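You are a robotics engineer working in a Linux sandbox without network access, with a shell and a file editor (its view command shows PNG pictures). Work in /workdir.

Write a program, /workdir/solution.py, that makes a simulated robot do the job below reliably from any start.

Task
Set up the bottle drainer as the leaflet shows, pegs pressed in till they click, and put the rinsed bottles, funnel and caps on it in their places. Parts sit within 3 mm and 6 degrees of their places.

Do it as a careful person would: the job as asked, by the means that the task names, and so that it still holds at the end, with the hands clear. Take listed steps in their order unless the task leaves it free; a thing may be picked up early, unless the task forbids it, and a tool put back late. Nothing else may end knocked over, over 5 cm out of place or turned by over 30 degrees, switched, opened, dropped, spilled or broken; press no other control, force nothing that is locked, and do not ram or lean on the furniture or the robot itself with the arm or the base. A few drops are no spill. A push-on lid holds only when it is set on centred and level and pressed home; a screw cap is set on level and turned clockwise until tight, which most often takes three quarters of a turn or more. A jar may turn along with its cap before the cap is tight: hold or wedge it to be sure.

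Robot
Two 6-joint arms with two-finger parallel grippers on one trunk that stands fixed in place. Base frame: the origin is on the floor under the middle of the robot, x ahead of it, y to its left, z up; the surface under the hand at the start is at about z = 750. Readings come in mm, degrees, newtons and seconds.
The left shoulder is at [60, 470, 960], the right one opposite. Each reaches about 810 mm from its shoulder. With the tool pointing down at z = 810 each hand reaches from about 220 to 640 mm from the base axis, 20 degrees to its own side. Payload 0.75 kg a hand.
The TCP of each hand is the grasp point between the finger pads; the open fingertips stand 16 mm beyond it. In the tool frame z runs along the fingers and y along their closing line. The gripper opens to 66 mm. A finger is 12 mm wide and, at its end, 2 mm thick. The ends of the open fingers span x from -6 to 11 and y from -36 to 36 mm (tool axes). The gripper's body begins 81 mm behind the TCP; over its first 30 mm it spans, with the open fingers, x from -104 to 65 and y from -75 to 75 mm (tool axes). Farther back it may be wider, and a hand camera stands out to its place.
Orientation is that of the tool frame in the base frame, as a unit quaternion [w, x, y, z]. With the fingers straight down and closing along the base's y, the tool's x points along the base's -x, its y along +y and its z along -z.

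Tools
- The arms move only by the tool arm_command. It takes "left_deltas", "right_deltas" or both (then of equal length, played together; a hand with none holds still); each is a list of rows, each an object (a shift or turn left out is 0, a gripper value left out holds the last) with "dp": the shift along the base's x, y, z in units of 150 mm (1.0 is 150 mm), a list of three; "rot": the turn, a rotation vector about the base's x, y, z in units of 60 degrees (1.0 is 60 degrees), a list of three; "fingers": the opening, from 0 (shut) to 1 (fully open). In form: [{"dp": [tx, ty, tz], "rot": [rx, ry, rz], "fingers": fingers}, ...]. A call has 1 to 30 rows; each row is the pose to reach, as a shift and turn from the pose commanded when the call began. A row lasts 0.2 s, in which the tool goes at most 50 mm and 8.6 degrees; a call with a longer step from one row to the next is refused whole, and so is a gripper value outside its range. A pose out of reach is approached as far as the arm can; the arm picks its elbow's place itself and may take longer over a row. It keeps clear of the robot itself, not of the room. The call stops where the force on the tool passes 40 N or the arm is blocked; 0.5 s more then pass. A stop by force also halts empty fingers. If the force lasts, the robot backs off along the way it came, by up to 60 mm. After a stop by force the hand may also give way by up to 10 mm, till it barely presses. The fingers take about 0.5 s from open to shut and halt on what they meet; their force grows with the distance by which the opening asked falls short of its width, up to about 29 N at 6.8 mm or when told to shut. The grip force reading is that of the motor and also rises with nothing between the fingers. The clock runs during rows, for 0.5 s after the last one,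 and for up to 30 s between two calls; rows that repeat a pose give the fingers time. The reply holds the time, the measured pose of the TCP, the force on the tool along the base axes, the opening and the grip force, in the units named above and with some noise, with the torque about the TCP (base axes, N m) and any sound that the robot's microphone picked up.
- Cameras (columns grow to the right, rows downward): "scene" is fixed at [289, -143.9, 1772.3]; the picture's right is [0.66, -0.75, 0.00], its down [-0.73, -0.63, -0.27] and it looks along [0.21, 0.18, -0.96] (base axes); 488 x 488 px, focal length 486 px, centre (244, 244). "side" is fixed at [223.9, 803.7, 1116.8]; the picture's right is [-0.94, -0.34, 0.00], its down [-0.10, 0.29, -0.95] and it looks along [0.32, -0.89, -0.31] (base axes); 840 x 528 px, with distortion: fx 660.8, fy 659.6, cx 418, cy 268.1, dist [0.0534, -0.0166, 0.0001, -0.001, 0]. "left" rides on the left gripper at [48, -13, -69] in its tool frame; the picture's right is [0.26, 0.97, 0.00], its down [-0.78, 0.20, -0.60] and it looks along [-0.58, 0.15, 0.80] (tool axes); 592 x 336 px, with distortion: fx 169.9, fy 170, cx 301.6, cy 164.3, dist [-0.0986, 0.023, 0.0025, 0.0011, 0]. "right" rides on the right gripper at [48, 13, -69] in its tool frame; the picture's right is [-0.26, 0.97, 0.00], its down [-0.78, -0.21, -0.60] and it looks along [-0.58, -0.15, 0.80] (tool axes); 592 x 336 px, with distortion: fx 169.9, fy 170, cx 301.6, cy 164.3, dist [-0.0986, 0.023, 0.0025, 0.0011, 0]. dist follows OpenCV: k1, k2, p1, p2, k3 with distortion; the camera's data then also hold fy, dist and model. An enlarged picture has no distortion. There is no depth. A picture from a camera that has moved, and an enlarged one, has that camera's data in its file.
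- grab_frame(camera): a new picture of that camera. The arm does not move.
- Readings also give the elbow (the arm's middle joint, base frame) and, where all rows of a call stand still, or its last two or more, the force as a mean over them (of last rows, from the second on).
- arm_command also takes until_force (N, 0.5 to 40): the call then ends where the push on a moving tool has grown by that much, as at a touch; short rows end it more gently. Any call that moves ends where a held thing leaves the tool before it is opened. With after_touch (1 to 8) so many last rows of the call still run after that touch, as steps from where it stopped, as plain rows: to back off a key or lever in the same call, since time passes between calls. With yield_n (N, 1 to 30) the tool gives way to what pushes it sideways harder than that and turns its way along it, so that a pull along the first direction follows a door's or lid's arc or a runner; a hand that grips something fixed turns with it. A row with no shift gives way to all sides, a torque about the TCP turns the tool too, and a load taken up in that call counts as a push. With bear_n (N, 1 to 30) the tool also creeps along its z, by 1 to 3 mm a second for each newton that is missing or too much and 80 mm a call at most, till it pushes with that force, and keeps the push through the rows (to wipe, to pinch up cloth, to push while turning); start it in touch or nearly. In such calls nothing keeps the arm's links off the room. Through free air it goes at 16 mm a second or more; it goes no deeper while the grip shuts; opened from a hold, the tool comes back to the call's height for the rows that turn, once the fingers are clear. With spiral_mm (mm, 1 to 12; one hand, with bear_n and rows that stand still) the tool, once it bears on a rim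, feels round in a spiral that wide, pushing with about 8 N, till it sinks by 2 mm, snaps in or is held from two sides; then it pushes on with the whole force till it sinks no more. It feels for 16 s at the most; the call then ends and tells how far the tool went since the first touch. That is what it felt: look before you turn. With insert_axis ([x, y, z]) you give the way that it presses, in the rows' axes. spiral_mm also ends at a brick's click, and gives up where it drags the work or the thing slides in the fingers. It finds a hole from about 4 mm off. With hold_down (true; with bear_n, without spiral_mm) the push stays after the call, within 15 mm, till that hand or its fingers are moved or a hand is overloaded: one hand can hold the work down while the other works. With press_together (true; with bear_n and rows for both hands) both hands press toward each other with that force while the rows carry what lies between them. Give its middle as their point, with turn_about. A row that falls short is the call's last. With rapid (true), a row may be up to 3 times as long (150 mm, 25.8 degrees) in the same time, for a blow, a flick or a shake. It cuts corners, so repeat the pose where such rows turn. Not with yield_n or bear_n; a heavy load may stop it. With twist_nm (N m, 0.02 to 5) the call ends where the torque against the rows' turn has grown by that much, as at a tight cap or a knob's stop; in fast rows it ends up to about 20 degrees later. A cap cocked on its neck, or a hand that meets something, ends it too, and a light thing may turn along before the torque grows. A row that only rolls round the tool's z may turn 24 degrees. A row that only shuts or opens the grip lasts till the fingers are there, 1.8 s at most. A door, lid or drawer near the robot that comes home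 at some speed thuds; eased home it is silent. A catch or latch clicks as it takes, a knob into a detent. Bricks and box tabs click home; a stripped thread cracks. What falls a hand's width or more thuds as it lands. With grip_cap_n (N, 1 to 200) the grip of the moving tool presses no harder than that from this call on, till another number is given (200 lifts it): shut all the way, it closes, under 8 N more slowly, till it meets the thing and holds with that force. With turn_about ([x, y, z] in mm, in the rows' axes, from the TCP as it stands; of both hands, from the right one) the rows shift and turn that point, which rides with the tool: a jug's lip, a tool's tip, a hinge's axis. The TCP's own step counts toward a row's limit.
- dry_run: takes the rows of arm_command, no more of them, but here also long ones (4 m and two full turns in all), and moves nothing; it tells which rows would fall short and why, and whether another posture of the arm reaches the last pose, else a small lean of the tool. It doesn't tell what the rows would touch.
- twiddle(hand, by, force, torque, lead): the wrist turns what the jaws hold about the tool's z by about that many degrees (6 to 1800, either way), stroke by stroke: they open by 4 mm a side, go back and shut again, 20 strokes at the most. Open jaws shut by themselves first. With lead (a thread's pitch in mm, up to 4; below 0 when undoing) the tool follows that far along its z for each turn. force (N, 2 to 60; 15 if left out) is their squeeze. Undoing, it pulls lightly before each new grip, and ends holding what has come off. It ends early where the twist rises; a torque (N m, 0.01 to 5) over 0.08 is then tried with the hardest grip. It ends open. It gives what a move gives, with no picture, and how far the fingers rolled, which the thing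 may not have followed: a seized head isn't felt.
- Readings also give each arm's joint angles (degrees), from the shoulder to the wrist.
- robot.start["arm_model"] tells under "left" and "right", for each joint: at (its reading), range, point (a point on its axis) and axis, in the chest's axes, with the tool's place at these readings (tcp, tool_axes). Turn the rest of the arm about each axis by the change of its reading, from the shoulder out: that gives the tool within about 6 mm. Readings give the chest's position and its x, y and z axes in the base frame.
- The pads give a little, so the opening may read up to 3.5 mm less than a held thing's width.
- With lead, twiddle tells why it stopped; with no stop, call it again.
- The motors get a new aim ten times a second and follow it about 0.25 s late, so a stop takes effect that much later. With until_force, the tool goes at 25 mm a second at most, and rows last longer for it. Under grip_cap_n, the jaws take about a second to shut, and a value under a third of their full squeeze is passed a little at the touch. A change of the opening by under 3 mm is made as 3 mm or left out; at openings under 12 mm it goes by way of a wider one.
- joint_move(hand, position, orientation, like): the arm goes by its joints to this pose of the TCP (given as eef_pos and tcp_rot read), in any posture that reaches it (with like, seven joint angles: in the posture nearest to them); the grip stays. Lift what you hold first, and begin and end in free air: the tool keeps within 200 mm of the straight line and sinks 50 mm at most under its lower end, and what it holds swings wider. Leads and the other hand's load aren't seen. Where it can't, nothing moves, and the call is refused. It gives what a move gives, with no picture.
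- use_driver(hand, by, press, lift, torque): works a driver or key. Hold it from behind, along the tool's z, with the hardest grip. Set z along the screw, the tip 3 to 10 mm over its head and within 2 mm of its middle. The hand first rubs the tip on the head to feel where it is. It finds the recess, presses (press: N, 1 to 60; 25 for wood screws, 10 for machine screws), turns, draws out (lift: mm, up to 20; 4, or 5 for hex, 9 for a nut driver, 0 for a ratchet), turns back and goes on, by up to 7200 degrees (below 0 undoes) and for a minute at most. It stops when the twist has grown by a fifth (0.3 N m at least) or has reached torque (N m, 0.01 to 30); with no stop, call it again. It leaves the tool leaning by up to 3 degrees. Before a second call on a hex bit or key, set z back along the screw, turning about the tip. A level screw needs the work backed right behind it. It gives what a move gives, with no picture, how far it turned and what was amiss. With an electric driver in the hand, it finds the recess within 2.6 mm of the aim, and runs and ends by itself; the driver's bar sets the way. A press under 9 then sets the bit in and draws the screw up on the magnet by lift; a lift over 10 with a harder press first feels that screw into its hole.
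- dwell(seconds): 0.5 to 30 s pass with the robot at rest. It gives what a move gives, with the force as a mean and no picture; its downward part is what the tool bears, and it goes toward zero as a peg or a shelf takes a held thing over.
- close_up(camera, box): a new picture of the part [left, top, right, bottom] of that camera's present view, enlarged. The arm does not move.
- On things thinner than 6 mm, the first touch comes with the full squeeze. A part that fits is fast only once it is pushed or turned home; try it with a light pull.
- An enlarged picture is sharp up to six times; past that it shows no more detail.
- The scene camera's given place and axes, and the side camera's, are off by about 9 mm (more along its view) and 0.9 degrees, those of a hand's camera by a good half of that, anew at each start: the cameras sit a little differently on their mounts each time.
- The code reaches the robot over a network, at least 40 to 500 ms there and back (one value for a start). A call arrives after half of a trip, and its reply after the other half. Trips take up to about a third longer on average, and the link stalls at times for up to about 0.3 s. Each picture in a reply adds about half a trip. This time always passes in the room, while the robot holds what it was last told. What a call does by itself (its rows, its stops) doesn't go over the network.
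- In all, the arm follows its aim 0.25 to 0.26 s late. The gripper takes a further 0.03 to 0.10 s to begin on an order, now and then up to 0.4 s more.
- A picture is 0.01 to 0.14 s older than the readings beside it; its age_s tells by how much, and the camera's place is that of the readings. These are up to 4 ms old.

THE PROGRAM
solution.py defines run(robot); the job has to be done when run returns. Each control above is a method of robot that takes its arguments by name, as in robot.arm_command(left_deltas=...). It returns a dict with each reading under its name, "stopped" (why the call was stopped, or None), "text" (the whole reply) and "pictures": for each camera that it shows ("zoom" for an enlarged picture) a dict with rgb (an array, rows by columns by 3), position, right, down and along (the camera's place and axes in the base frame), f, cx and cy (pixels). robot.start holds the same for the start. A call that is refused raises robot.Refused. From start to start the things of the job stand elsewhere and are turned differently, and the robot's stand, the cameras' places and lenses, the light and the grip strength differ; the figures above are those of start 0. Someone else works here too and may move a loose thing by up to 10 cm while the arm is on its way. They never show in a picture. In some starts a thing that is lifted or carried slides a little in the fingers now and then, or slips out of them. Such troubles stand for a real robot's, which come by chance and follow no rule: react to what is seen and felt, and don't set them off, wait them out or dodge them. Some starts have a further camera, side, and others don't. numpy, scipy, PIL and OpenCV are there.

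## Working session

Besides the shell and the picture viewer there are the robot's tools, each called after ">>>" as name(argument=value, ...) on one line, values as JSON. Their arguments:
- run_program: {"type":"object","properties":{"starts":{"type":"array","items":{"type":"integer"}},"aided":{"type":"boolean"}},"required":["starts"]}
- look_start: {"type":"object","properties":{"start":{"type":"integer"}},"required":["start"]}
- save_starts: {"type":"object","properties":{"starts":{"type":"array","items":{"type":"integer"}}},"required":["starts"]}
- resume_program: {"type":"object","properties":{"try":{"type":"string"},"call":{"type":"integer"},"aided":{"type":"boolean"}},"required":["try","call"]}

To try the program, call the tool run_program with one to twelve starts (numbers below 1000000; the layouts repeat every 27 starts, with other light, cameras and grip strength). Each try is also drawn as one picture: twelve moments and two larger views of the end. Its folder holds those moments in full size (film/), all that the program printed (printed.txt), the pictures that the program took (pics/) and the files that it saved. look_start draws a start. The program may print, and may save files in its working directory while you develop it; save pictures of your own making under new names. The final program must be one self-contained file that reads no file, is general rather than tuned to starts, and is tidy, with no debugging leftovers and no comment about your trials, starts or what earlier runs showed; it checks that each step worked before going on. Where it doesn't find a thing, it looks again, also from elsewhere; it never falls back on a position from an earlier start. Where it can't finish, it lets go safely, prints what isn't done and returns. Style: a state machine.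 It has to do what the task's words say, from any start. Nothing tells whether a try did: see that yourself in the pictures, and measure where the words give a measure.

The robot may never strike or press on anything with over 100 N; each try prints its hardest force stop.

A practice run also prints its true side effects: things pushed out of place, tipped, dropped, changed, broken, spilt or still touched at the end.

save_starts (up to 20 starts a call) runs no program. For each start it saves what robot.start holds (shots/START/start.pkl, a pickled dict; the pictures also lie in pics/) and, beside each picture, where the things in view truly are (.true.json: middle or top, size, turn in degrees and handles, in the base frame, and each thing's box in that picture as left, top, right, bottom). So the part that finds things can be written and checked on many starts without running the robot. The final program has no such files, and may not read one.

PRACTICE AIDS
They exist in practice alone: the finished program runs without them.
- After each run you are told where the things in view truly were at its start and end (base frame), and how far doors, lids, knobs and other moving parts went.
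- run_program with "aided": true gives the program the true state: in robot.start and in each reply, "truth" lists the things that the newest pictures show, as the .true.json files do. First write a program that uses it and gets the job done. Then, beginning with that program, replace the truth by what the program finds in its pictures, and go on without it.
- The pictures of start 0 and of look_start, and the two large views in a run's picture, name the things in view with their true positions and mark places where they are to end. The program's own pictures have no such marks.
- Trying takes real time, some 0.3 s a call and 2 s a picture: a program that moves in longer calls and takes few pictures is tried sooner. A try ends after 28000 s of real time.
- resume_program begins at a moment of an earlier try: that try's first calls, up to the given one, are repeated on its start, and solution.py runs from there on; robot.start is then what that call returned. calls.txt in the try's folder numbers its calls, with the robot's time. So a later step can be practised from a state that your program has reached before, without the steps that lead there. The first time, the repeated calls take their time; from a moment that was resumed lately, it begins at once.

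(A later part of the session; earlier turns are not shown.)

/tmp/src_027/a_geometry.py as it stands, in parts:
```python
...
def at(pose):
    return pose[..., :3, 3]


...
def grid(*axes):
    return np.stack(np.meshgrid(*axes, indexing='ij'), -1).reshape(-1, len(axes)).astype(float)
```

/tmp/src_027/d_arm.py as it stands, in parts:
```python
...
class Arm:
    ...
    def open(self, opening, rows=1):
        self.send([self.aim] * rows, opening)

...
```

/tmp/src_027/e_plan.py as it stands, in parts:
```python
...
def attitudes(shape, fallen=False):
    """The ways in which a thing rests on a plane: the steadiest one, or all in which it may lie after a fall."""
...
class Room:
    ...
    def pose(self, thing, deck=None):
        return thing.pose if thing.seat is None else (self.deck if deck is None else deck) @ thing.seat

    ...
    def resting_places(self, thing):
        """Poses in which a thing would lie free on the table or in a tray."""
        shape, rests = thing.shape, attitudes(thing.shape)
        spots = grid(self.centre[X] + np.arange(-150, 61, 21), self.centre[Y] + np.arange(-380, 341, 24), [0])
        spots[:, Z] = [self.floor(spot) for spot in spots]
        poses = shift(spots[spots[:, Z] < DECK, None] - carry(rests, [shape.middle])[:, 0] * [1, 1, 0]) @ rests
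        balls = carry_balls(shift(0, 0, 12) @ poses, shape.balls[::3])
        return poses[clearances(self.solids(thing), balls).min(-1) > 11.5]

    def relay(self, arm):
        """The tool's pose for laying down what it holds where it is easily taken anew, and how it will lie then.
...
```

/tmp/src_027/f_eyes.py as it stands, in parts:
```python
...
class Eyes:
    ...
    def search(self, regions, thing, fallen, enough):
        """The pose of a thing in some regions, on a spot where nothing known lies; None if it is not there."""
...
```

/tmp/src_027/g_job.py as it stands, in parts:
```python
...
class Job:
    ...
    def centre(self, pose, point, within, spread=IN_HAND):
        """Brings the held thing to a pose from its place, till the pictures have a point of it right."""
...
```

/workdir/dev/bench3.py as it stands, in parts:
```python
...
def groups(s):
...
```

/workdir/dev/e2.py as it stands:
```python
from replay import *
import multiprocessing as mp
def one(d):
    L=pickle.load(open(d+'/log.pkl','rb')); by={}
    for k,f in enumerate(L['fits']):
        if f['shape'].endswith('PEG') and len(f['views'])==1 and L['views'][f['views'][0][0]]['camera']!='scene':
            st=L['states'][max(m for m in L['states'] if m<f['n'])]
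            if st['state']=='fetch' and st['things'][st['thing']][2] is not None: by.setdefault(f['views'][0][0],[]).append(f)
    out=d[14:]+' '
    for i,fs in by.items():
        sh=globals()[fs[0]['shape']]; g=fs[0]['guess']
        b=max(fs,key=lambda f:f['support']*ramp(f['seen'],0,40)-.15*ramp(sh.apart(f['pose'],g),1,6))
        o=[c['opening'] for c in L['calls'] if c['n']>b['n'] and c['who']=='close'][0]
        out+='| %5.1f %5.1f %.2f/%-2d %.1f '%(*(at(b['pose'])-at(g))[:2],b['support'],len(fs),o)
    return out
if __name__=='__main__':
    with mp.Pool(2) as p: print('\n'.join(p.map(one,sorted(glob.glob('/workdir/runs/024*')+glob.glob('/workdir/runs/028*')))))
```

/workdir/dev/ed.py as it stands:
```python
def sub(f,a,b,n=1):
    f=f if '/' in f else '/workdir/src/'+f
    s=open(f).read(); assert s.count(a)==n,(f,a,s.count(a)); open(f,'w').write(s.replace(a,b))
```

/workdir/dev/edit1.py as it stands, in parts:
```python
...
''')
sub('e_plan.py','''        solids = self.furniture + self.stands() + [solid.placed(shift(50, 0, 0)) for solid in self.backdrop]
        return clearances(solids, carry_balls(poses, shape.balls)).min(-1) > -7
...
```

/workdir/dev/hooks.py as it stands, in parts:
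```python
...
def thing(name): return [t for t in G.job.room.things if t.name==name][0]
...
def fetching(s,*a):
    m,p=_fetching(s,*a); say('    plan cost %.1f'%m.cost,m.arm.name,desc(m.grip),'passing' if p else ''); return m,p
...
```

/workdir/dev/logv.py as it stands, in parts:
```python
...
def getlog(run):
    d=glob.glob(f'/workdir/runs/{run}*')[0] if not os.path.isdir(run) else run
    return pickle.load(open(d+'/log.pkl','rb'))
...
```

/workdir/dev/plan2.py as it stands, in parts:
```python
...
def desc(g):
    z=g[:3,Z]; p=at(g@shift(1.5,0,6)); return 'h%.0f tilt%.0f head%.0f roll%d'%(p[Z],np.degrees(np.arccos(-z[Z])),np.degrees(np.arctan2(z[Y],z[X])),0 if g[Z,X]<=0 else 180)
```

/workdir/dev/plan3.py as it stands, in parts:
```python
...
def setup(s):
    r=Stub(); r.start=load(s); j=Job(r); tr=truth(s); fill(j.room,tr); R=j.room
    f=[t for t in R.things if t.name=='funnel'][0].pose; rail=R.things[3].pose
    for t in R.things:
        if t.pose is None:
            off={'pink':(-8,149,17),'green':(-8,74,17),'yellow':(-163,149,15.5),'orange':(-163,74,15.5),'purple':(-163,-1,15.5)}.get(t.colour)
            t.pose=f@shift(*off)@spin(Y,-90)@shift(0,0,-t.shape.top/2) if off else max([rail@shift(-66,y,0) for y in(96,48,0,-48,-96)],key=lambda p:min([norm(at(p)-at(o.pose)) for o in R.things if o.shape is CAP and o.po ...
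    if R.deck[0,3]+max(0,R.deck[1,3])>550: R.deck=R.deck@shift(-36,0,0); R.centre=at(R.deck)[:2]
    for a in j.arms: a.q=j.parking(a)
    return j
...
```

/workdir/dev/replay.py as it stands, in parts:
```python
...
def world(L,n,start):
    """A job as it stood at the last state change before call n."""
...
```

View /workdir/v/edge.png

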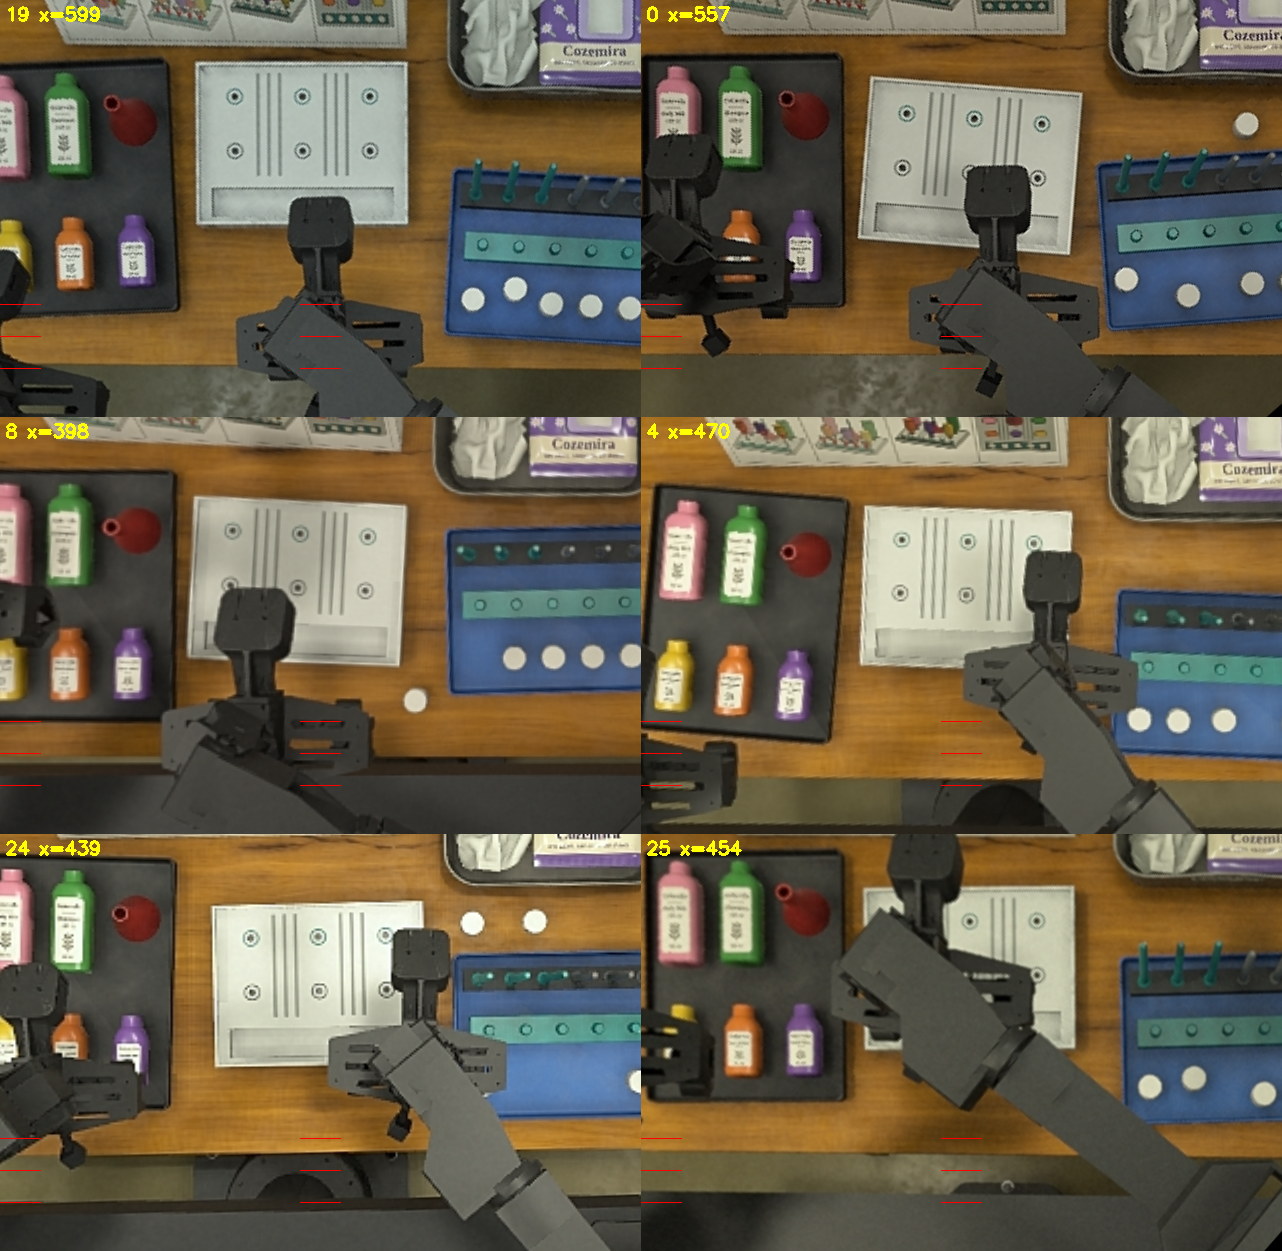

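```bash
cd /workdir/dev; export OMP_NUM_THREADS=1 OPENBLAS_NUM_THREADS=1; python - <<'EOF'
from ed import sub
sub('e_plan.py','''        """Poses in which a thing would lie free on the table or in a tray."""
        shape, rests = thing.shape, attitudes(thing.shape)
        spots = grid(self.centre[X] + np.arange(-150, 61, 21), self.centre[Y] + np.arange(-380, 341, 24), [0])
''','''        """Poses in which a thing would lie free in a tray or on the table, which reaches as far as the trays do."""
        shape, rests = thing.shape, attitudes(thing.shape)
        front = min([self.centre[X] - 150] + [solid.pose[X, 3] + 25 for solid in self.trays])
        spots = grid(np.arange(front, self.centre[X] + 61, 21), self.centre[Y] + np.arange(-380, 341, 24), [0])
''')
EOF
sed -i 's/R.deck=R.deck@shift(-36,0,0); R.centre=at(R.deck)\[:2\]/R.deck=R.deck@shift(-36,0,0)/' plan3.py; cat fake.py | head -40; head -20 lib.py; cat plan2.py | head -30; time python plan4.py
```

```text
from lib import *
class FakeRobot:
    def __init__(s,st): s.start=st
def truth_pose(t):
    n=t['name']; c=np.array(t['centre'],float); a=t['yaw']+90
    if n=='bottle drainer': return shift(c[0],c[1],DECK)@spin(Z,a)
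    if 'bottle' in n:
        L=121 if('pink' in n or 'green' in n) else 85
        return shift(c)@spin(Z,a)@spin(Y,-90)@shift(0,0,-L/2)
    h={'cap rail':14.5,'rinsed cap':9,'small funnel':33,'long peg':60}[n]
    return shift(c-[0,0,h])@spin(Z,a)
def fill(room,tr):
    g=lambda n:[truth_pose(t) for t in tr if t['name']==n]
    room.deck=g('bottle drainer')[0]; rail=g('cap rail')[0]; caps=sorted(g('rinsed cap'),key=lambda p:-p[1,3]); H=level(rail,770)@shift(62,0,0); k=0
    for t in room.things:
        if t.shape.kind=='peg': t.pose=H@shift(0,100-40*k,0); k+=1
        elif t.shape.kind=='rail': t.pose=rail
        elif t.shape.kind=='cap': t.pose=caps.pop(0) if caps else None
        elif t.shape.kind=='funnel': t.pose=g('small funnel')[0]
        else: t.pose=(g('rinsed '+t.name)+[None])[0]
    room.add_tray(PARTS_TRAY,rail@shift(-14,0,0)); room.trays+=[s.placed(H) for s in HOLDER.solids]
    f=g('small funnel')[0]; room.add_tray(BOTTLE_TRAY,f@shift(-78,75,0)); room.centre=at(room.deck)[:2]; room.add_backdrop(rail@shift(-7,0,0))
import glob,pickle,time,sys,os,json
for f in sorted(glob.glob('/workdir/src/[a-z]_*.py')): exec(compile(open(f).read(),f,'exec'))
from util import load,truth,save,tile,scatter
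np.set_printoptions(precision=2,suppress=True,linewidth=200)
def draw(view,items,scale=1,gamma=.7):
    im=(255*np.clip(view.rgb/1.1,0,1)**gamma).astype(np.uint8)
    h=view.clear<6e4; im[h]=(im[h]*.7+[60,0,60]).astype(np.uint8)
    im=cv2.resize(im,None,fx=scale,fy=scale,interpolation=cv2.INTER_CUBIC)
    for shape,pose,col in items:
        P,n=outline(view,shape,pose,True)
        if not len(P): continue
        for u in (view.project(carry(pose,P))[0]+.5)*scale-.5: im[int(round(u[1])),int(round(u[0]))]=col
    return im
from replay import *
def J(run,s,n): 
    L=getlog(f'/workdir/runs/{run}_start{s}'); j=world(L,n,s); i=max(i for i,v in enumerate(L['views']) if v['n']<=n); pose_arms(j,L,i); return j,L
def desc(g):
    z=g[:3,Z]; p=at(g@shift(1.5,0,6)); return 'h%.0f tilt%.0f head%.0f roll%d'%(p[Z],np.degrees(np.arccos(-z[Z])),np.degrees(np.arctan2(z[Y],z[X])),0 if g[Z,X]<=0 else 180)
 0 (521,   7) 3r+ 1r  0r  1r  1r  0r  0r  4l  5l+ 2l  3l  3l  4l+ 3r  2r  1r  1r  0r  [ 397    0 1010] [ 457    0 1010] [ 457    0 1010]
 1 (413,   5) 0r  0r  0r  1r  0r  0r  0r  1l  4l+ 2l  4l  5l  4l+ 1r  1r  1r  1r  0r  [ 253    0 1010] [ 253   90 1010]
 2 (395,  50) 1l  0r  0r  0r  0r  0r  0r  1l  4l  5l  4l+ 7lT 4l+ 1l  1r  1r  1r  0r  [ 295   90 1010] | orange [ 60. 316.  -1.] up0.00 1.5l 3s [ 235   90 1010]
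 3 (447, -89) 0r  0r  0r  1r  0r  0r  0r  3lT 4l+ 2l  4l+ 3l  4l+ 0r  1r  1r  1r  0r  | funnel [-150.  100.   12.] up1.00 0.7r 3s [ 407    0 1010] [ 287   90 1010] [ 287   90 1010]
 4 (470, -36) 0r  0r  0r  1r  0r  0r  0r  4l  4l+ 2l  4l  3l  4l+ 1r  1r  1r  1r  0r  [ 310    0 1010] [ 310   90 1010]
 5 (399,  46) 1l  0r  0r  0r  0r  0r  0r  1l  4l  3l  4l+ 6l  4l+ 3r  1r  1r  1r  0r  [ 239   90 1010] [ 239   90 1010]
 6 (508,-140) 0r  0r  0r  1r  0r  0r  0r  3lT 6l+ 3l+ 4l+ 4l+ 4l+ 1r  1r  1r  1r  0r  | funnel [-150.  100.   12.] up1.00 0.7r 2s [ 348   90 1010] [ 468    0 1010] [ 468    0 1010] [ 468    0 1010] [ 468    0 1010]
 7 (417,  41) 1l  0r  0r  0r  0r  0r  0r  1l  4l+ 3l  4l+ 7l  4l+ 1l  1r  1r  1r  0r  [ 257   90 1010] [ 257   90 1010] [ 257   90 1010]
 8 (398,   7) 0r  0r  0r  1r  0r  0r  0r  1l  5l+ 3l  4l  5l+ 4l+ 1r  1r  1r  1r  0r  [ 358    0 1010] [ 238   90 1010] [ 238   90 1010]
 9 (424, -36) 0r  0r  0r  1r  0r  0r  0r  3l  4l+ 2l  4l  4l+ 4l+ 4r  1r  1r  1r  1r  [ 264    0 1010] [ 264   90 1010] [ 264   90 1010]
10 (457,-155) 0r  0r  0r  1r  0r  0r  0r  1r  4l+ 3l+ 4l+ 4l+ 4l+ 2r  1r  1r  1r  1r  [ 297    0 1010] [ 297    0 1010] [ 297   90 1010] [ 297   90 1010] [ 297   90 1010]
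11 (497, -40) 1r  0r  0r  1r  0r  0r  0r  4lT 5l+ 2l  4l+ 3l  4l+ 1r  1r  1r  1r  0r  | funnel [-150.    4.   12.] up1.00 1.9r 4s [ 457    0 1010] [ 457    0 1010] [ 457    0 1010]
12 (425, -47) 0r  0r  0r  1r  0r  0r  0r  3lT 4l+ 2l  3l  4l  4l+ 1r  1r  1r  1r  1r  | funnel [-159.  100.   12.] up1.00 0.7r 4s [ 265    0 1010] [ 265   90 1010]
13 (427,  -9) 0r  0r  0r  1r  0r  0r  0r  2l  4l+ 3l  4l  5l+ 4l+ 1r  1r  1r  1r  0r  [ 267    0 1010] [ 267   90 1010] [ 267   90 1010]
14 (461, -96) 0r  0r  0r  1r  0r  0r  0r  3lT 4l+ 3l+ 4l+ 4l+ 4l+ 0r  1r  1r  1r  0r  | funnel [-156.  124.   12.] up1.00 0.7r 4s [ 301    0 1010] [ 301    0 1010] [ 301   90 1010] [ 301   90 1010] [ 301   90 1010]
15 (555,-104) 1r  0r  0r  0r  0r  0r  0r  4lT 6l+ 5l+ 4l+ 4l+ 4l+ 1r  1r  1r  1r  0r  | funnel [-135.   99.   12.] up1.00 1.9r 2s [ 431    0 1010] [ 431    0 1010] [ 491    0 1010] [ 431    0 1010] [ 431    0 1010]
16 (477,  53) 3r+ 1r  0r  2r  2r  0r  0r  1l  4l+ 2l  2l  4l  4l+ 4r  2r  1r  1r  0r  [ 353    0 1010] [ 413    0 1010] [ 353    0 1010]
17 (501, -48) 1r  0r  0r  1r  0r  0r  0r  4lT 4l+ 2l  4l+ 3l  4l+ 1r  1r  1r  1r  0r  | funnel [-152.   28.   12.] up1.00 2.0r 4s [ 341    0 1010] [ 461    0 1010] [ 461    0 1010]
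18 (395,-150) 0r  0r  0r  1r  0r  0r  0r  1r  4l+ 3l+ 4l+ 4l+ 4l+ 0r  1r  1r  1r  1r  [ 235    0 1010] [ 355    0 1010] [ 235   90 1010] [ 235   90 1010] [ 295   90 1010]
19 (563, -37) 3r+ 1r  0r  1r  1r  0r  0r  7lT 5l+ 3l  4l+ 3l  4l+ 2r  1r  1r  1r  0r  [ 439    0 1010] | funnel [-180.   29.   12.] up1.00 4.3r 3s [ 439    0 1010] [ 439    0 1010] [ 439    0 1010]
20 (519,-100) 0r  0r  0r  1r  0r  0r  0r  3lT 4l+ 3l+ 4l+ 4l+ 4l+ 0r  1r  1r  1r  0r  | funnel [-146.  100.   12.] up1.00 0.9r 3s [ 359    0 1010] [ 479    0 1010] [ 419    0 1010] [ 479    0 1010] [ 419    0 1010]
21 (468,   5) 1r  0r  0r  1r  0r  0r  0r  3l  4l+ 3l  3l  3l  4l+ 1l  1r  1r  1r  0r  [ 308    0 1010] [ 308   90 1010]
22 (521, -49) 1r  0r  0r  1r  0r  0r  0r  5lT 5l+ 3l  4l+ 3l  4l+ 1r  1r  1r  1r  0r  | funnel [-135. -115.   12.] up1.00 2.3r 3s [ 397    0 1010] [ 457    0 1010] [ 457    0 1010]
23 (401,-101) 0r  0r  0r  1r  0r  0r  0r  2r  4l+ 2l  4l+ 4l  4l+ 0r  1r  1r  1r  1r  [ 361    0 1010] [ 241   90 1010] [ 241   90 1010]
24 (439,-110) 0r  0r  0r  1r  0r  0r  0r  3lT 4l+ 3l  4l+ 3l  4l+ 0r  2r  1r  1r  1r  | funnel [-150.  124.   12.] up1.00 0.7r 4s [ 399    0 1010] [ 279   90 1010] [ 279   90 1010]
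25 (454, -85) 0r  0r  0r  1r  0r  0r  0r  3lT 4l+ 2l  4l+ 3l  4l+ 0r  1r  1r  1r  0r  | funnel [-163.   76.   12.] up1.00 0.6r 4s [ 414    0 1010] [ 294   90 1010] [ 294   90 1010]
26 (486,-107) 0r  0r  0r  1r  0r  0r  0r  3lT 4l+ 4l+ 4l+ 4l+ 4l+ 3r  1r  1r  1r  0r  | funnel [-150.   76.   12.] up1.00 0.7r 4s [ 446    0 1010] [ 446    0 1010] [ 446    0 1010] [ 446    0 1010] [ 446    0 1010]
real	3m21.117s
user	6m17.703s
sys	0m2.612s
```

```bash
cd /workdir/dev; export OMP_NUM_THREADS=1 OPENBLAS_NUM_THREADS=1; cat > e8.py <<'EOF'
from plan2 import *
L=getlog('028_start127')
n=[k for k,s in L['states'].items() if s['state']=='relay'][0]
j=world(L,n+1,127); a=j.left; R=j.room; t=j.thing
for x in j.arms: x.q=[c for c in L['calls'] if c['n']<=n and c['h']==x.name][-1]['q']
print(min(s.pose[X,3] for s in R.trays)-R.centre[0])
for tries in range(3):
    t.tries=tries; a.held=t; t.pose=None
    tool,t.pose=R.relay(a); a.held=None; t.relayed=True
    m,p=R.fetching(j.arms,t); print((at(t.pose)-at(R.deck)).round(),(at(t.pose)[:2]-R.centre).round(),m.cost,m.arm.name,desc(m.grip),p)
EOF
python e8.py; python e2.py
```

```text
-232.59841651825394
[-170.   32.  -20.] [-208.   28.] 4.345250475894019 right h60 tilt50 head-105 roll0 False
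[-170.   32.  -20.] [-208.   28.] 4.345250475894019 right h60 tilt50 head-105 roll0 False
[-149.   56.  -20.] [-187.   52.] 4.404992478029521 right h60 tilt50 head105 roll0 False
024_start101 |   0.7  -0.8 0.95/1  8.2 |   0.8  -1.1 1.00/1  8.2 |   1.0  -1.1 0.94/1  8.4 |  -1.0  -1.8 0.83/12 8.5 |  -0.5  -1.6 0.91/1  8.3 |   0.1  -3.4 0.93/1  8.4 
024_start103 |   1.1   0.7 0.96/1  8.2 |   1.3   0.2 0.92/1  8.2 |   1.4   0.1 0.97/1  8.2 |   1.4  -0.7 0.89/2  8.3 |  -0.7  -0.8 0.78/12 8.3 |   0.0  -0.9 0.90/1  8.3 
024_start104 |   2.7   0.4 0.99/1  8.2 |   1.1  -0.7 0.89/1  8.2 |   1.0  -1.7 0.94/1  8.4 |   0.5   0.1 0.84/12 8.4 |  -0.1  -1.1 0.83/12 8.4 |  -0.2  -0.9 0.87/2  8.4 
024_start63 |  -0.6   0.1 0.97/1  8.3 |  -0.3   0.2 0.97/1  8.3 |  -0.8  -0.0 0.95/1  8.6 |  -0.8   0.0 0.80/12 8.5 |  -0.9  -0.6 0.91/1  8.5 |  -2.3  -0.6 0.93/1  8.5 
024_start71 |   0.1  -0.8 1.00/1  8.5 |   0.4  -1.1 0.97/1  8.2 |   0.2  -2.5 0.96/1  8.2 |   0.4  -2.2 0.91/1  8.0 |  -0.0  -1.6 0.93/1  8.5 |   1.3  -2.4 0.98/1  8.5 
024_start81 |   0.2   0.9 0.99/1  7.8 |   0.8   1.4 0.95/1  8.2 |   0.9   1.1 0.97/1  8.2 |   1.1   1.3 0.91/1  8.3 |   1.5   1.1 0.88/1  8.3 |   1.3   1.5 0.93/1  8.3 
024_start82 |   0.5   0.9 0.94/1  8.1 |   0.8   0.5 0.95/1  8.4 |   0.9   0.4 0.95/1  8.2 |   0.4  -0.4 0.88/1  7.9 |   0.3  -0.1 0.83/12 8.4 |   0.7  -0.6 0.95/1  8.1 
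024_start83 |   0.1   0.0 0.95/1  8.2 |   0.2   1.1 1.00/1  8.4 |  -0.2   0.5 0.97/1  8.4 |   0.6   0.5 0.90/1  7.9 |   1.2   0.8 0.98/1  8.0 |   1.4   1.0 0.92/1  8.4 
024_start84 |   1.1  -0.6 0.95/1  8.1 |   1.0  -0.5 0.97/1  8.1 |   1.2  -0.4 0.97/1  8.6 |  -0.1  -0.7 0.86/1  8.6 |  -0.4  -0.9 0.85/12 8.4 |  -1.1  -1.1 0.91/1  8.4 
024_start86 |   0.9  -0.9 0.92/1  8.1 |  -0.3   0.4 0.88/1  8.4 |  -0.2   0.3 0.94/1  8.4 |   0.3  -0.6 0.81/12 8.1 |  -0.7  -0.0 0.86/1  8.1 |  -1.6  -0.0 0.92/5  8.4 
024_start88 |   1.3   0.3 0.94/1  8.5 |   1.0   0.2 0.87/1  8.5 |   0.6   0.6 0.92/1  8.5 |   1.1   0.1 0.89/1  8.1 |   1.3  -0.2 0.85/12 8.3 |   0.4   0.6 0.85/1  8.3 
024_start92 |   0.7   0.9 0.98/1  8.2 |   1.8   1.0 0.98/1  8.1 |   1.5   0.4 0.99/1  8.1 |   1.4   0.5 0.88/3  8.2 |   1.8   0.5 0.89/1  8.4 |   2.3   0.9 0.90/1  8.2 
028_start120 |  -1.0   0.2 1.00/1  8.2 |  -2.7  -2.4 0.98/1  8.2 |  -3.1  -2.7 0.95/1  8.4 |   1.2 -12.6 0.94/12 5.0 |  -5.3  -3.3 0.75/12 8.2 
028_start121 |   1.1   0.3 0.96/1  8.4 |   1.9   1.0 0.95/1  8.5 |   2.3   0.8 0.94/1  8.4 |   0.8   1.9 0.86/12 7.9 |   0.5  -1.3 0.79/12 8.5 |  -0.4  -0.6 0.91/1  8.5 
028_start122 |  -0.3   0.1 0.98/1  8.4 |  -0.3  -0.8 0.95/1  8.4 |  -0.6  -1.3 0.95/1  8.4 |  -0.2  -0.4 0.84/12 8.4 |  -0.7  -0.8 0.86/12 8.4 |  -1.0  -0.8 0.92/1  8.4 
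028_start123 |  -0.4   0.6 0.98/1  8.1 |   0.1   0.5 0.95/1  8.4 |   0.2   0.2 1.00/1  8.1 |   0.9   0.7 0.86/5  8.4 |   2.8   1.9 0.93/5  8.4 |   3.6  -0.5 0.93/2  8.4 
028_start124 |   0.1   1.3 0.99/1  7.9 |   0.8   0.5 0.92/1  8.5 |   1.1   0.6 0.94/1  8.5 |   0.9   1.0 0.81/12 8.1 |   1.1   0.5 0.80/12 8.1 |   0.7  -0.3 0.93/1  8.1 
028_start125 |   0.5   0.8 0.99/1  8.4 |   1.0   0.2 0.94/1  8.0 |   0.7  -0.1 0.98/1  8.4 |   0.9  -0.2 0.86/1  8.4 |  -0.0  -0.8 0.85/12 8.4 |  -0.1  -0.1 0.91/1  8.4 
028_start126 |   1.3  -0.8 0.96/1  8.5 |   1.2  -1.9 0.92/1  8.5 |   1.0  -2.0 0.88/12 8.5 |   0.4  -1.8 0.81/12 8.5 |   0.4  -0.7 0.75/12 8.2 |   0.2  -1.0 0.85/1  8.2 
028_start127 |   0.8   0.3 0.99/1  7.3 |   1.0   0.4 0.95/1  8.1 |   0.8   0.4 0.95/1  8.1 |   0.9   0.7 0.95/1  8.1 |   1.4   0.6 0.87/1  8.1 |   1.0   0.6 0.94/1  8.4 
028_start128 |   0.9  -1.0 1.00/1  8.2 |   0.6  -1.1 0.95/1  8.2 |   1.7  -1.0 0.95/1  8.4 |   0.0  -1.2 0.89/1  8.5 |  -0.2  -2.1 0.87/12 8.3 |  -0.0  -2.2 0.92/1  8.3 
028_start129 |  -1.0   0.0 1.00/1  7.8 |  -0.8  -0.1 0.95/1  8.1 |  -0.6  -0.6 0.99/1  8.1 |  -0.9  -0.1 0.87/1  8.4 |  -1.1   0.0 0.89/1  8.4 |  -2.0  -0.4 0.91/1  8.1 
028_start130 |   1.1   0.6 0.99/1  8.1 |   1.0   0.4 0.98/1  8.1 |   0.8  -0.8 0.95/1  8.1 |   0.6  -0.5 0.84/12 8.2 |   0.3  -0.9 0.86/1  8.4 |   0.9  -0.7 0.90/1  8.2 
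028_start131 |   2.7   0.5 0.98/1  8.4 |   2.6   0.4 0.95/1  8.4 |   2.5  -0.1 0.97/1  8.4 |   1.3  -0.2 0.89/1  8.4 |   0.9  -0.6 0.89/1  8.4 |   0.6  -1.1 0.92/1  8.4 
```

```bash
cd /workdir; cat src/d_arm.py; grep -h TROUBLE runs/02[2-8]*/trace.txt | sed 's/^\[[0-9 ]*\] //' | sed -E 's/(left|middle|right) (long|short) peg/PEG/g; s/(pink|green|orange|purple|yellow) bottle/BOTTLE/g; s/cap [0-9]/CAP/g' | sort | uniq -c | sort -rn
```

```text
# ---------------------------------------------------------------- the arms

LIMITS = np.array([[-160, 160], [-95, 65], [40, 160], [-166, 166], [14, 120], [-166, 166]], float)
STIFFNESS = np.array([1.2, 3.3, 4.5, .8, .8, .5])     # N m per degree
RUN_UP = np.array([1.2, 3.5, 1.5, 1.2, 1.2, 1.2])     # from how far a joint comes to rest repeatably
NIMBLE = np.array([1, .25, 1, .5, .5, .3])            # how well a joint takes small steps
ARM_FREEDOM = np.array([1, .7, .7, 3, 2, 3, 5, 5, 7, .6, .6, .6, 1.5, 1.5, 1.5, .4, .4])
OPEN = 66.0


def links(q):
    """Frames of the six joints and of the tool, from the shoulder."""
    q = np.moveaxis(np.asarray(q, float), -1, 0)
    frames = [spin(Z, q[0])]
    for step in (spin(Y, q[1]), shift(59.55, 0, 300) @ spin(Y, q[2]), shift(0, 0, 300) @ spin(Z, q[3]),
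                 spin(Y, q[4]), spin(Z, q[5]), shift(0, 0, 199.74)):
        frames.append(frames[-1] @ step)
    return frames


def angles(tool):
    """Joint angles for a tool pose from the shoulder: elbow up, wrist bent forward. NaN if out of reach."""
    wrist = at(tool) - 199.74 * tool[..., :3, Z]
    upper, offset = np.hypot(59.55, 300), np.arctan2(59.55, 300)
    cosine = (norm(wrist) ** 2 - upper ** 2 - 300 ** 2) / (600 * upper)
    bend = np.arccos(np.where(np.abs(cosine) < 1, cosine, np.nan))
    lean = np.arctan2(norm(wrist[..., :2]), wrist[..., Z]) - np.arctan2(300 * np.sin(bend), upper + 300 * cosine)
    q = np.degrees([np.arctan2(wrist[..., Y], wrist[..., X]), lean - offset, bend + offset])
    m = spin(Y, -q[1] - q[2]) @ spin(Z, -q[0]) @ tool
    hand = np.degrees([np.arctan2(m[..., Y, Z], m[..., X, Z]), np.arccos(np.clip(m[..., Z, Z], -1, 1)),
                       np.arctan2(m[..., Z, Y], -m[..., Z, X])])
    return np.moveaxis(np.concatenate([q, hand]), 0, -1)


def torques(q, point, force, joints=6):
    """Joint torques in N m from a force at a point, which is given from the shoulder."""
    frames = links(q)
    return np.array([np.cross(point - at(frame), force) @ frame[:3, axis] / 1000 * (k < joints)
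                     for k, (frame, axis) in enumerate(zip(frames, (Z, Y, Y, Z, Y, Z)))])


def give(q):
    """By how much the joints sag under the arm's weight, and by how much their friction lets them trail."""
    frames = links(q)
    loads = ((at(frames[2]), 6.5, 2), (at(frames[3]), 5.5, 3), (carry(frames[6], [[-5, 0, -90]])[0], 6.5, 6))
    torque = sum(torques(q, point, [0, 0, -weight], joints) for point, weight, joints in loads)
    return (torque * [0, .18, .075, .67, .25, 5] + [0, .11, .146, 0, -.07, 0],
            np.abs(torque) * [0, .075, 0, 0, 0, 0] + [.15, .58, .3, .1, .18, .1])


def hand_balls(side, opening):
    """The gripper as balls (x, y, z, radius) in the tool frame."""
    balls = []
    for z in (14.5, 12, 9, 5, 0, -6, -13, -22, -33, -45, -57):
        low, high, thick = (np.interp(-z, [-16, 0, 45, 60], values) for values in
                            ([-4, -8, -26, -23], [7, 11, 26, 23], [2, 8, 27, 22]))
        radius = thick / 2
        for x in np.linspace(low + radius, high - radius, int((high - low) / thick) + 1):
            balls += [(x, way * (opening / 2 + radius), z, radius) for way in (1, -1)]
    balls += list(grid([-32, -10, 12], np.linspace(-63, 63, 8), [-81], [14]))
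    balls += [(52, -13 * side, -78, 15), (32, -8 * side, -83, 9), (-100, 0, -112, 27), (-68, 0, -122, 18),
              (-45, 0, -120, 18), (-8, 0, -115, 33), (0, 0, -150, 30), (0, 0, -180, 36), (0, 0, -205, 36)]
    return np.array(balls, float)


def carry_balls(pose, balls):
    centres = carry(pose, balls[:, :3])
    return np.concatenate([centres, np.broadcast_to(balls[:, 3:], centres.shape[:-1] + (1,))], -1)


class Arm:
    """One arm. Joint angles are as they are read; poses are the true ones, after calibration."""

    def __init__(self, robot, name):
        self.robot, self.name, self.side = robot, name, 1 if name == 'left' else -1
        self.shoulder = shift(60, 470 * self.side, 960)
        self.errors = 0 * ARM_FREEDOM   # of the joints (6), the camera's mount (6) and the base (5)
        self.sounds, self.partner = '', None
        self.read(robot.start)
        self.mount = inv(self.shoulder @ links(self.q)[-1]) @ camera_pose(robot.start['pictures'][name])
        self.mount[:3, 3] = 47.7, -12.65 * self.side, -69.3
        self.aim, self.way, self.trim = self.q.copy(), np.zeros(6), np.zeros(6)
        self.engaged = None             # the shape that the fingers are round
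        self.held = self.grip = None    # the thing in the fingers and its pose in the tool frame

    def read(self, reply):
        self.reply = reply
        self.sounds += ' '.join(line for line in reply['text'].splitlines() if line.startswith('heard'))
        self.opening = reply[self.name + '_opening']
        q = np.array(reply[self.name + '_joint angles'])[[0, 1, 3, 4, 5, 6]]
        q[[0, 3, 5]] *= -self.side
        tool = shift(reply[self.name + '_eef_pos'])
        tool[:3, :3] = Rotation.from_quat(np.roll(reply[self.name + '_tcp_rot'], -1)).as_matrix()
        poses = self.shoulder @ links(q + np.r_[np.zeros((1, 6)), .01 * np.eye(6)])[-1]
        misses = change(poses, tool) / [.1, .1, .1, .06, .06, .06]
        slope = (misses[0] - misses[1:]) / .01
        self.q = q + np.linalg.solve(slope @ slope.T + np.eye(6) / .06 ** 2, slope @ misses[0])

    def base(self, errors):
        return self.shoulder @ twist([*errors[12:], 0])

    def frames(self, q, errors=None):
        errors = self.errors if errors is None else errors
        base = self.base(errors)
        return [base @ frame for frame in links(q + errors[:6])]

    def tool(self, q=None):
        return self.frames(self.q if q is None else q)[-1]

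    def load(self):
        """The pose of the held thing."""
        return self.tool() @ self.grip

    def camera(self, q=None, errors=None):
        errors = self.errors if errors is None else errors
        return self.frames(self.q if q is None else q, errors)[-1] @ self.mount @ twist(errors[6:12])

    def joints(self, tool):
        return angles(inv(self.base(self.errors)) @ tool) - self.errors[:6]

    def balls(self, q=None, opening=None, load=True):
        """The hand, what it holds and the forearm as balls in the world."""
        frames = self.frames(self.q if q is None else q)
        hand = hand_balls(self.side, self.opening if opening is None else opening)
        if load and self.held:
            hand = np.r_[hand, carry_balls(self.grip, self.held.shape.balls)]
        forearm = grid([0], [0], np.arange(-300, -20, 45), [34])
        return np.concatenate([carry_balls(frames[-1], hand), carry_balls(frames[3], forearm)], -2)

    def send(self, path, opening=None, **options):
        """Commands a list of joint angles, in as many rows as they need."""
        rows = [self.aim]
        for q in path:
            for count in range(1, 200):
                part = np.linspace(rows[-1], q, count + 1)
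                poses = links(part)[-1]
                steps = change(poses[:-1], poses[1:])
                if norm(steps[:, :3]).max() < 48 and norm(steps[:, 3:]).max() < 8.3:
                    break
            rows += list(part[1:])
        grip = {} if opening is None else {'fingers': float(np.clip(opening / OPEN, 0, 1))}
        while len(rows) > 1:
            poses = links(rows[:31])[-1]
            steps = change(poses[0], poses[1:])
            count = int(np.cumprod(norm(steps[:, 3:]) < 168).sum())
            deltas = [dict(grip, dp=list(step[:3] / 150), rot=list(step[3:] / 60)) for step in steps[:count]]
            reply = self.robot.arm_command(**{self.name + '_deltas': deltas}, **options)
            rows = rows[count:]
            self.aim = rows[0]
            for arm in (self, self.partner):
                arm.read(reply)
            if reply['stopped'] or np.abs(self.q - self.aim - give(self.q)[0]).max() > 8:
                raise Trouble(f'the {self.name} arm did not get there: {reply["stopped"] or "it fell short"}')

    def rest_at(self, q):
        """Gives the arm an absolute aim, since a call that ends short leaves the last one unknown."""
        tool = self.shoulder @ links(q)[-1]
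        like = np.insert(q * [-self.side, 1, 1, -self.side, 1, -self.side], 2, 0)
        turn = np.roll(Rotation.from_matrix(tool[:3, :3]).as_quat(), 1)
        self.aim, self.way, self.trim = q.copy(), np.zeros(6), np.zeros(6)
        try:
            self.read(self.robot.joint_move(hand=self.name, position=list(at(tool)), orientation=list(turn),
                                            like=list(like)))
        except self.robot.Refused:
            self.aim = self.q.copy()

    def command(self, q):
        sag, trail = give(q)
        return q - sag + trail * self.way - self.trim

    def commands(self, path):
        """What takes the joints along a path, making up for sag and friction."""
        commands, last = [], self.q + self.aim - self.command(self.q)
        for q in path:
            self.way = np.clip(self.way + (q - last) / .15, -1, 1)
            commands.append(self.command(q))
            last = q
        return np.array(commands)

    def follow(self, path, opening=None):
        self.send(self.commands(path), opening)

    def line(self, start, goal, pace):
        """Joint angles along a straight line of the tool, pace mm apart."""
        path = self.joints(between(start, goal, int(norm(at(goal) - at(start)) / pace) + 1))
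        if not np.isfinite(path).all() or np.abs(np.diff(np.r_[[self.q], path], axis=0)).max() > 45:
            raise Trouble(f'the {self.name} arm cannot go straight there')
        return path

    def glide(self, offset, pace=8.0):
        """Shifts the tool along a straight line."""
        self.follow(self.line(self.tool(), shift(offset) @ self.tool(), pace))

    def steer(self, tool, pace=6.0):
        """Goes straight on to a pose, and notes by how much the joints miss it."""
        path = self.line(self.tool(), tool, pace)
        self.follow(np.r_[path, path[-1:]])
        self.trim = self.trim + .5 * np.clip(self.q - path[-1], -1, 1)

    def settle(self, tool, onward, within=1.2, rounds=2, path=(), opening=None):
        """Brings the tool to rest at a pose, each joint arriving the way that it has to go on."""
        q, ahead = self.joints(tool), self.joints(shift(onward) @ tool)
        if not np.isfinite(q + ahead).all():
            raise Trouble(f'the {self.name} arm cannot reach there')
        way = np.where(np.abs(ahead - q) > .1, np.sign(ahead - q), 1.0)
        back = -way * RUN_UP
        away = at(self.tool(q + back + 2 * give(q)[1] * way)) - at(tool)
        back += (q - ahead) * max(0, (away @ onward / norm(onward) + 3) / norm(onward))
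        for _ in range(rounds):
            self.way = way
            aim = self.command(q)
            path = [waypoint - give(waypoint)[0] for waypoint in path]
            self.send(path + [aim + back * k / 6 for k in (6, 6, 5, 4, 3, 2, 1, 0, 0)], opening)
            self.trim = self.trim + .6 * np.clip(self.q - q, -1.5, 1.5)
            path = ()
            if norm(at(self.tool()) - at(tool)) < within:
                break

    def creep(self, tool, point, within=.6, rounds=6):
        """Nudges the joints till a point in the tool frame is straight over or under where a tool pose has it."""
        weight = np.array([1, 1, .15, .6, .6, .3]) ** 2
        for _ in range(rounds):
            poses = self.tool(self.q + np.r_[np.zeros((1, 6)), .01 * np.eye(6)])
            misses = change(poses @ shift(point), tool @ shift(point))
            if norm(misses[0, :2]) < within:
                break
            slope = (misses[0] - misses[1:]) / .01
            step = np.linalg.solve(slope * weight @ slope.T + np.diag((1.2 / NIMBLE) ** 2), slope * weight @ misses[0])
            step[1] = max(step[1], 0)
            way = np.clip(self.way + step / .1, -1, 1)
            nudge, self.way = .8 * step + .7 * give(self.q)[1] * (way - self.way), way
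            self.send([self.aim + nudge] * 2)
        self.trim = self.trim + self.command(self.q) - self.aim

    def push(self, aims, point, forces):
        """Commands joint angles together with the deflections that press down at a point."""
        per_newton = torques(self.q + self.errors[:6], point - at(self.shoulder), [0, 0, -1]) / STIFFNESS
        self.send(aims + np.outer(forces, per_newton))

    def ease(self):
        """Stops pressing."""
        self.way, self.trim = np.zeros(6), np.zeros(6)
        self.send(np.linspace(self.aim, self.command(self.q), 4)[1:])

    def open(self, opening, rows=1):
        self.send([self.aim] * rows, opening)

    def close(self, shape):
        """Closes the fingers, gently on a soft thing, and tells whether they hold it."""
        self.send([self.aim], 0, grip_cap_n=14 if shape.soft else 200)
        return self.holds(shape)

    def holds(self, shape):
        least, most = (-9, .3) if shape.soft else (-5, 3)
        return least < self.opening - shape.width < most

    def squeeze(self, shape, pose):
        """How the fingers flatten a soft thing at a pose, in the thing's frame."""
        grip = inv(self.tool()) @ pose
        return inv(grip) @ np.diag([1, min(1, (self.opening + 1.2) / shape.width) if shape.soft else 1, 1, 1]) @ grip
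     98 TROUBLE fetch PEG no hand can bring the PEG to its place
     26 TROUBLE seek CAP the CAP is not to be seen
     20 TROUBLE fetch CAP no hand can bring the CAP to its place
     14 TROUBLE seek BOTTLE the BOTTLE is not to be seen
     12 TROUBLE fetch BOTTLE the fingers do not get round the BOTTLE
     10 TROUBLE seek funnel the funnel is not to be seen
     10 TROUBLE align PEG the right arm did not get there: INJECTED drop
      9 TROUBLE press PEG the PEG did not snap in
      8 TROUBLE seek PEG the PEG is not to be seen
      8 TROUBLE fetch funnel no hand can bring the funnel to its place
      8 TROUBLE align PEG the PEG is not to be made out in the fingers
      7 TROUBLE fetch PEG the PEG is not where it was
      6 TROUBLE fetch CAP the fingers did not close on the CAP
      6 TROUBLE align CAP the right arm did not get there: INJECTED drop
      5 TROUBLE lower BOTTLE the BOTTLE did not go down over its peg
      5 TROUBLE fetch BOTTLE the BOTTLE is not where it was
      4 TROUBLE set_down CAP the CAP did not go down into its place
      4 TROUBLE hand_over BOTTLE the left arm did not get there: INJECTED drop
      3 TROUBLE set_down CAP the right arm did not get there: stopped in row 3 (right hand): the force on the tool passed its limit at 40 N (the readings are from after the stop); the commanded pose is now the measured one
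      3 TROUBLE set_down CAP the right arm cannot go straight there
      3 TROUBLE fetch funnel the funnel is not where it was
      3 TROUBLE fetch CAP the fingers do not get round the CAP
      2 TROUBLE set_down CAP the right arm did not get there: stopped in row 4 (right hand): the force on the tool passed its limit at 40 N (the readings are from after the stop); the commanded pose is now the measured one
      2 TROUBLE set_down CAP the right arm did not get there: stopped in row 2 (right hand): the force on the tool passed its limit at 40 N (the readings are from after the stop); the commanded pose is now the measured one
      2 TROUBLE relay funnel the left arm did not get there: INJECTED drop
      2 TROUBLE fetch cap rail the cap rail is not where it was
      2 TROUBLE fetch CAP the CAP is not where it was
      2 TROUBLE align BOTTLE the left arm did not get there: INJECTED drop
      2 TROUBLE align BOTTLE the BOTTLE has slid in the fingers
      1 TROUBLE survey CAP the right arm did not get there: stopped in row 7 (right hand): the held thing left the tool; the commanded pose is now the measured one
      1 TROUBLE set_down CAP the right arm did not get there: stopped in row 3 (right hand): the force on the tool passed its limit at 47 N (the readings are from after the stop); the commanded pose is now the measured one
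      1 TROUBLE set_down CAP the right arm did not get there: stopped in row 2 (right hand): the force on the tool passed its limit at 44 N (the readings are from after the stop); the commanded pose is now the measured one
      1 TROUBLE set_down CAP the right arm did not get there: stopped in row 2 (right hand): the force on the tool passed its limit at 42 N (the readings are from after the stop); the commanded pose is now the measured one
      1 TROUBLE set_down CAP the CAP is not to be made out in the fingers
      1 TROUBLE relay BOTTLE the left arm did not get there: INJECTED drop
      1 TROUBLE lay cap rail the cap rail did not go down into its trough
      1 TROUBLE hand_over BOTTLE the BOTTLE has slid in the fingers
      1 TROUBLE fetch cap rail the right arm was stopped: stopped in row 4 (right hand): the held thing left the tool; the commanded pose is now the measured one
      1 TROUBLE fetch PEG there is no free way for the right arm
      1 TROUBLE fetch PEG the right arm did not get there: stopped in row 4 (right hand): the held thing left the tool; the commanded pose is now the measured one
      1 TROUBLE fetch CAP the right arm did not get there: stopped in row 6 (right hand): the force on the tool passed its limit at 51 N (the readings are from after the stop); the commanded pose is now the measured one
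      1 TROUBLE align funnel the right arm was stopped: stopped in row 20 (right hand): the held thing left the tool; the commanded pose is now the measured one
      1 TROUBLE align funnel the right arm did not get there: INJECTED drop
      1 TROUBLE align cap rail the right arm did not get there: INJECTED drop
      1 TROUBLE align CAP the right arm did not get there: stopped in row 8 (right hand): the held thing left the tool; the commanded pose is now the measured one
      1 TROUBLE align CAP the right arm did not get there: stopped in row 6 (right hand): the held thing left the tool; the commanded pose is now the measured one
      1 TROUBLE align CAP the right arm did not get there: stopped in row 3 (right hand): the held thing left the tool; the commanded pose is now the measured one
      1 TROUBLE align CAP the right arm did not get there: stopped in row 16 (right hand): the arm was blocked (hand on something outside); the commanded pose is now the measured one
      1 TROUBLE align CAP the left arm did not get there: stopped in row 1 (right hand): the held thing left the tool; the commanded pose is now the measured one
      1 TROUBLE align CAP the drainer is not where it was
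      1 TROUBLE align BOTTLE the right arm did not get there: INJECTED drop
```

```bash
cd /workdir; python - <<'EOF'
import glob,re,collections
by=collections.defaultdict(list)
for f in sorted(glob.glob('runs/02[2-8]*/trace.txt')):
    th=st=None
    for l in open(f):
        m=re.search(r'== (\w+) ((?:\w+ )?\w+ peg|cap rail|cap \d|funnel|\w+ bottle)',l)
        if m: st,th=m.groups()
        m=re.search(r'gripped \w+ ([\d.]+)',l)
        if m and th:
            k='peg' if 'peg' in th else 'big' if th[:4] in('pink','gree') else 'small' if 'bottle' in th else 'rail' if 'rail' in th else th[:3]
            by[k].append((float(m.group(1)),st,f[5:17]))
for k,v in by.items():
    v.sort(); print(k,len(v),v[:8],v[len(v)//2][0],v[-4:])
EOF
```

```text
big 133 [(0.0, 'recover', '026_start103'), (0.0, 'recover', '026_start103'), (0.0, 'recover', '026_start71/'), (0.0, 'recover', '026_start88/'), (43.5, 'fetch', '028_start126'), (43.7, 'fetch', '028_start122'), (43.9, 'hand_over', '024_start63/'), (43.9, 'hand_over', '028_start124')] 45.2 [(45.6, 'adjust', '028_start127'), (45.6, 'fetch', '028_start127'), (45.8, 'adjust', '026_start71/'), (45.9, 'adjust', '028_start123')]
cap 258 [(0.0, 'recover', '026_start101'), (0.0, 'recover', '026_start104'), (0.0, 'recover', '026_start83/'), (0.0, 'recover', '026_start83/'), (0.0, 'recover', '026_start92/'), (0.0, 'recover', '026_start92/'), (0.0, 'recover', '026_start96/'), (0.0, 'recover', '028_start126')] 27.9 [(30.0, 'fetch', '028_start126'), (30.0, 'fetch', '028_start126'), (31.0, 'fetch', '028_start126'), (31.8, 'fetch', '028_start126')]
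peg 322 [(0.0, 'recover', '026_start100'), (0.0, 'recover', '026_start101'), (0.0, 'recover', '026_start103'), (0.0, 'recover', '026_start63/'), (0.0, 'recover', '026_start63/'), (0.0, 'recover', '026_start63/'), (0.0, 'recover', '026_start81/'), (0.0, 'recover', '026_start81/')] 8.2 [(8.5, 'recover', '028_start126'), (8.6, 'fetch', '024_start63/'), (8.6, 'fetch', '024_start84/'), (8.6, 'fetch', '024_start84/')]
rail 41 [(0.0, 'recover', '024_start88/'), (0.0, 'recover', '026_start103'), (12.6, 'fetch', '024_start81/'), (12.6, 'fetch', '026_start100'), (12.6, 'fetch', '026_start103'), (12.6, 'fetch', '026_start81/'), (12.7, 'fetch', '024_start88/'), (12.7, 'fetch', '026_start96/')] 12.8 [(12.9, 'fetch', '028_start123'), (12.9, 'fetch', '028_start125'), (12.9, 'fetch', '028_start131'), (13.0, 'fetch', '024_start104')]
fun 70 [(0.0, 'recover', '024_start103'), (0.0, 'recover', '026_start103'), (0.0, 'recover', '026_start104'), (0.0, 'recover', '026_start71/'), (16.2, 'fetch', '028_start127'), (16.3, 'fetch', '025_start103'), (16.3, 'fetch', '028_start120'), (16.3, 'fetch', '028_start122')] 16.8 [(17.6, 'fetch', '026_start100'), (17.6, 'fetch', '026_start88/'), (17.6, 'fetch', '028_start124'), (17.6, 'fetch', '028_start127')]
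small 199 [(0.0, 'recover', '026_start101'), (0.0, 'recover', '026_start103'), (0.0, 'recover', '026_start92/'), (0.0, 'recover', '026_start96/'), (35.5, 'adjust', '028_start126'), (36.2, 'adjust', '028_start126'), (36.6, 'fetch', '026_start103'), (36.7, 'fetch', '028_start127')] 37.8 [(38.3, 'adjust', '028_start127'), (38.3, 'fetch', '028_start127'), (38.4, 'fetch', '024_start88/'), (38.6, 'adjust', '026_start103')]
```

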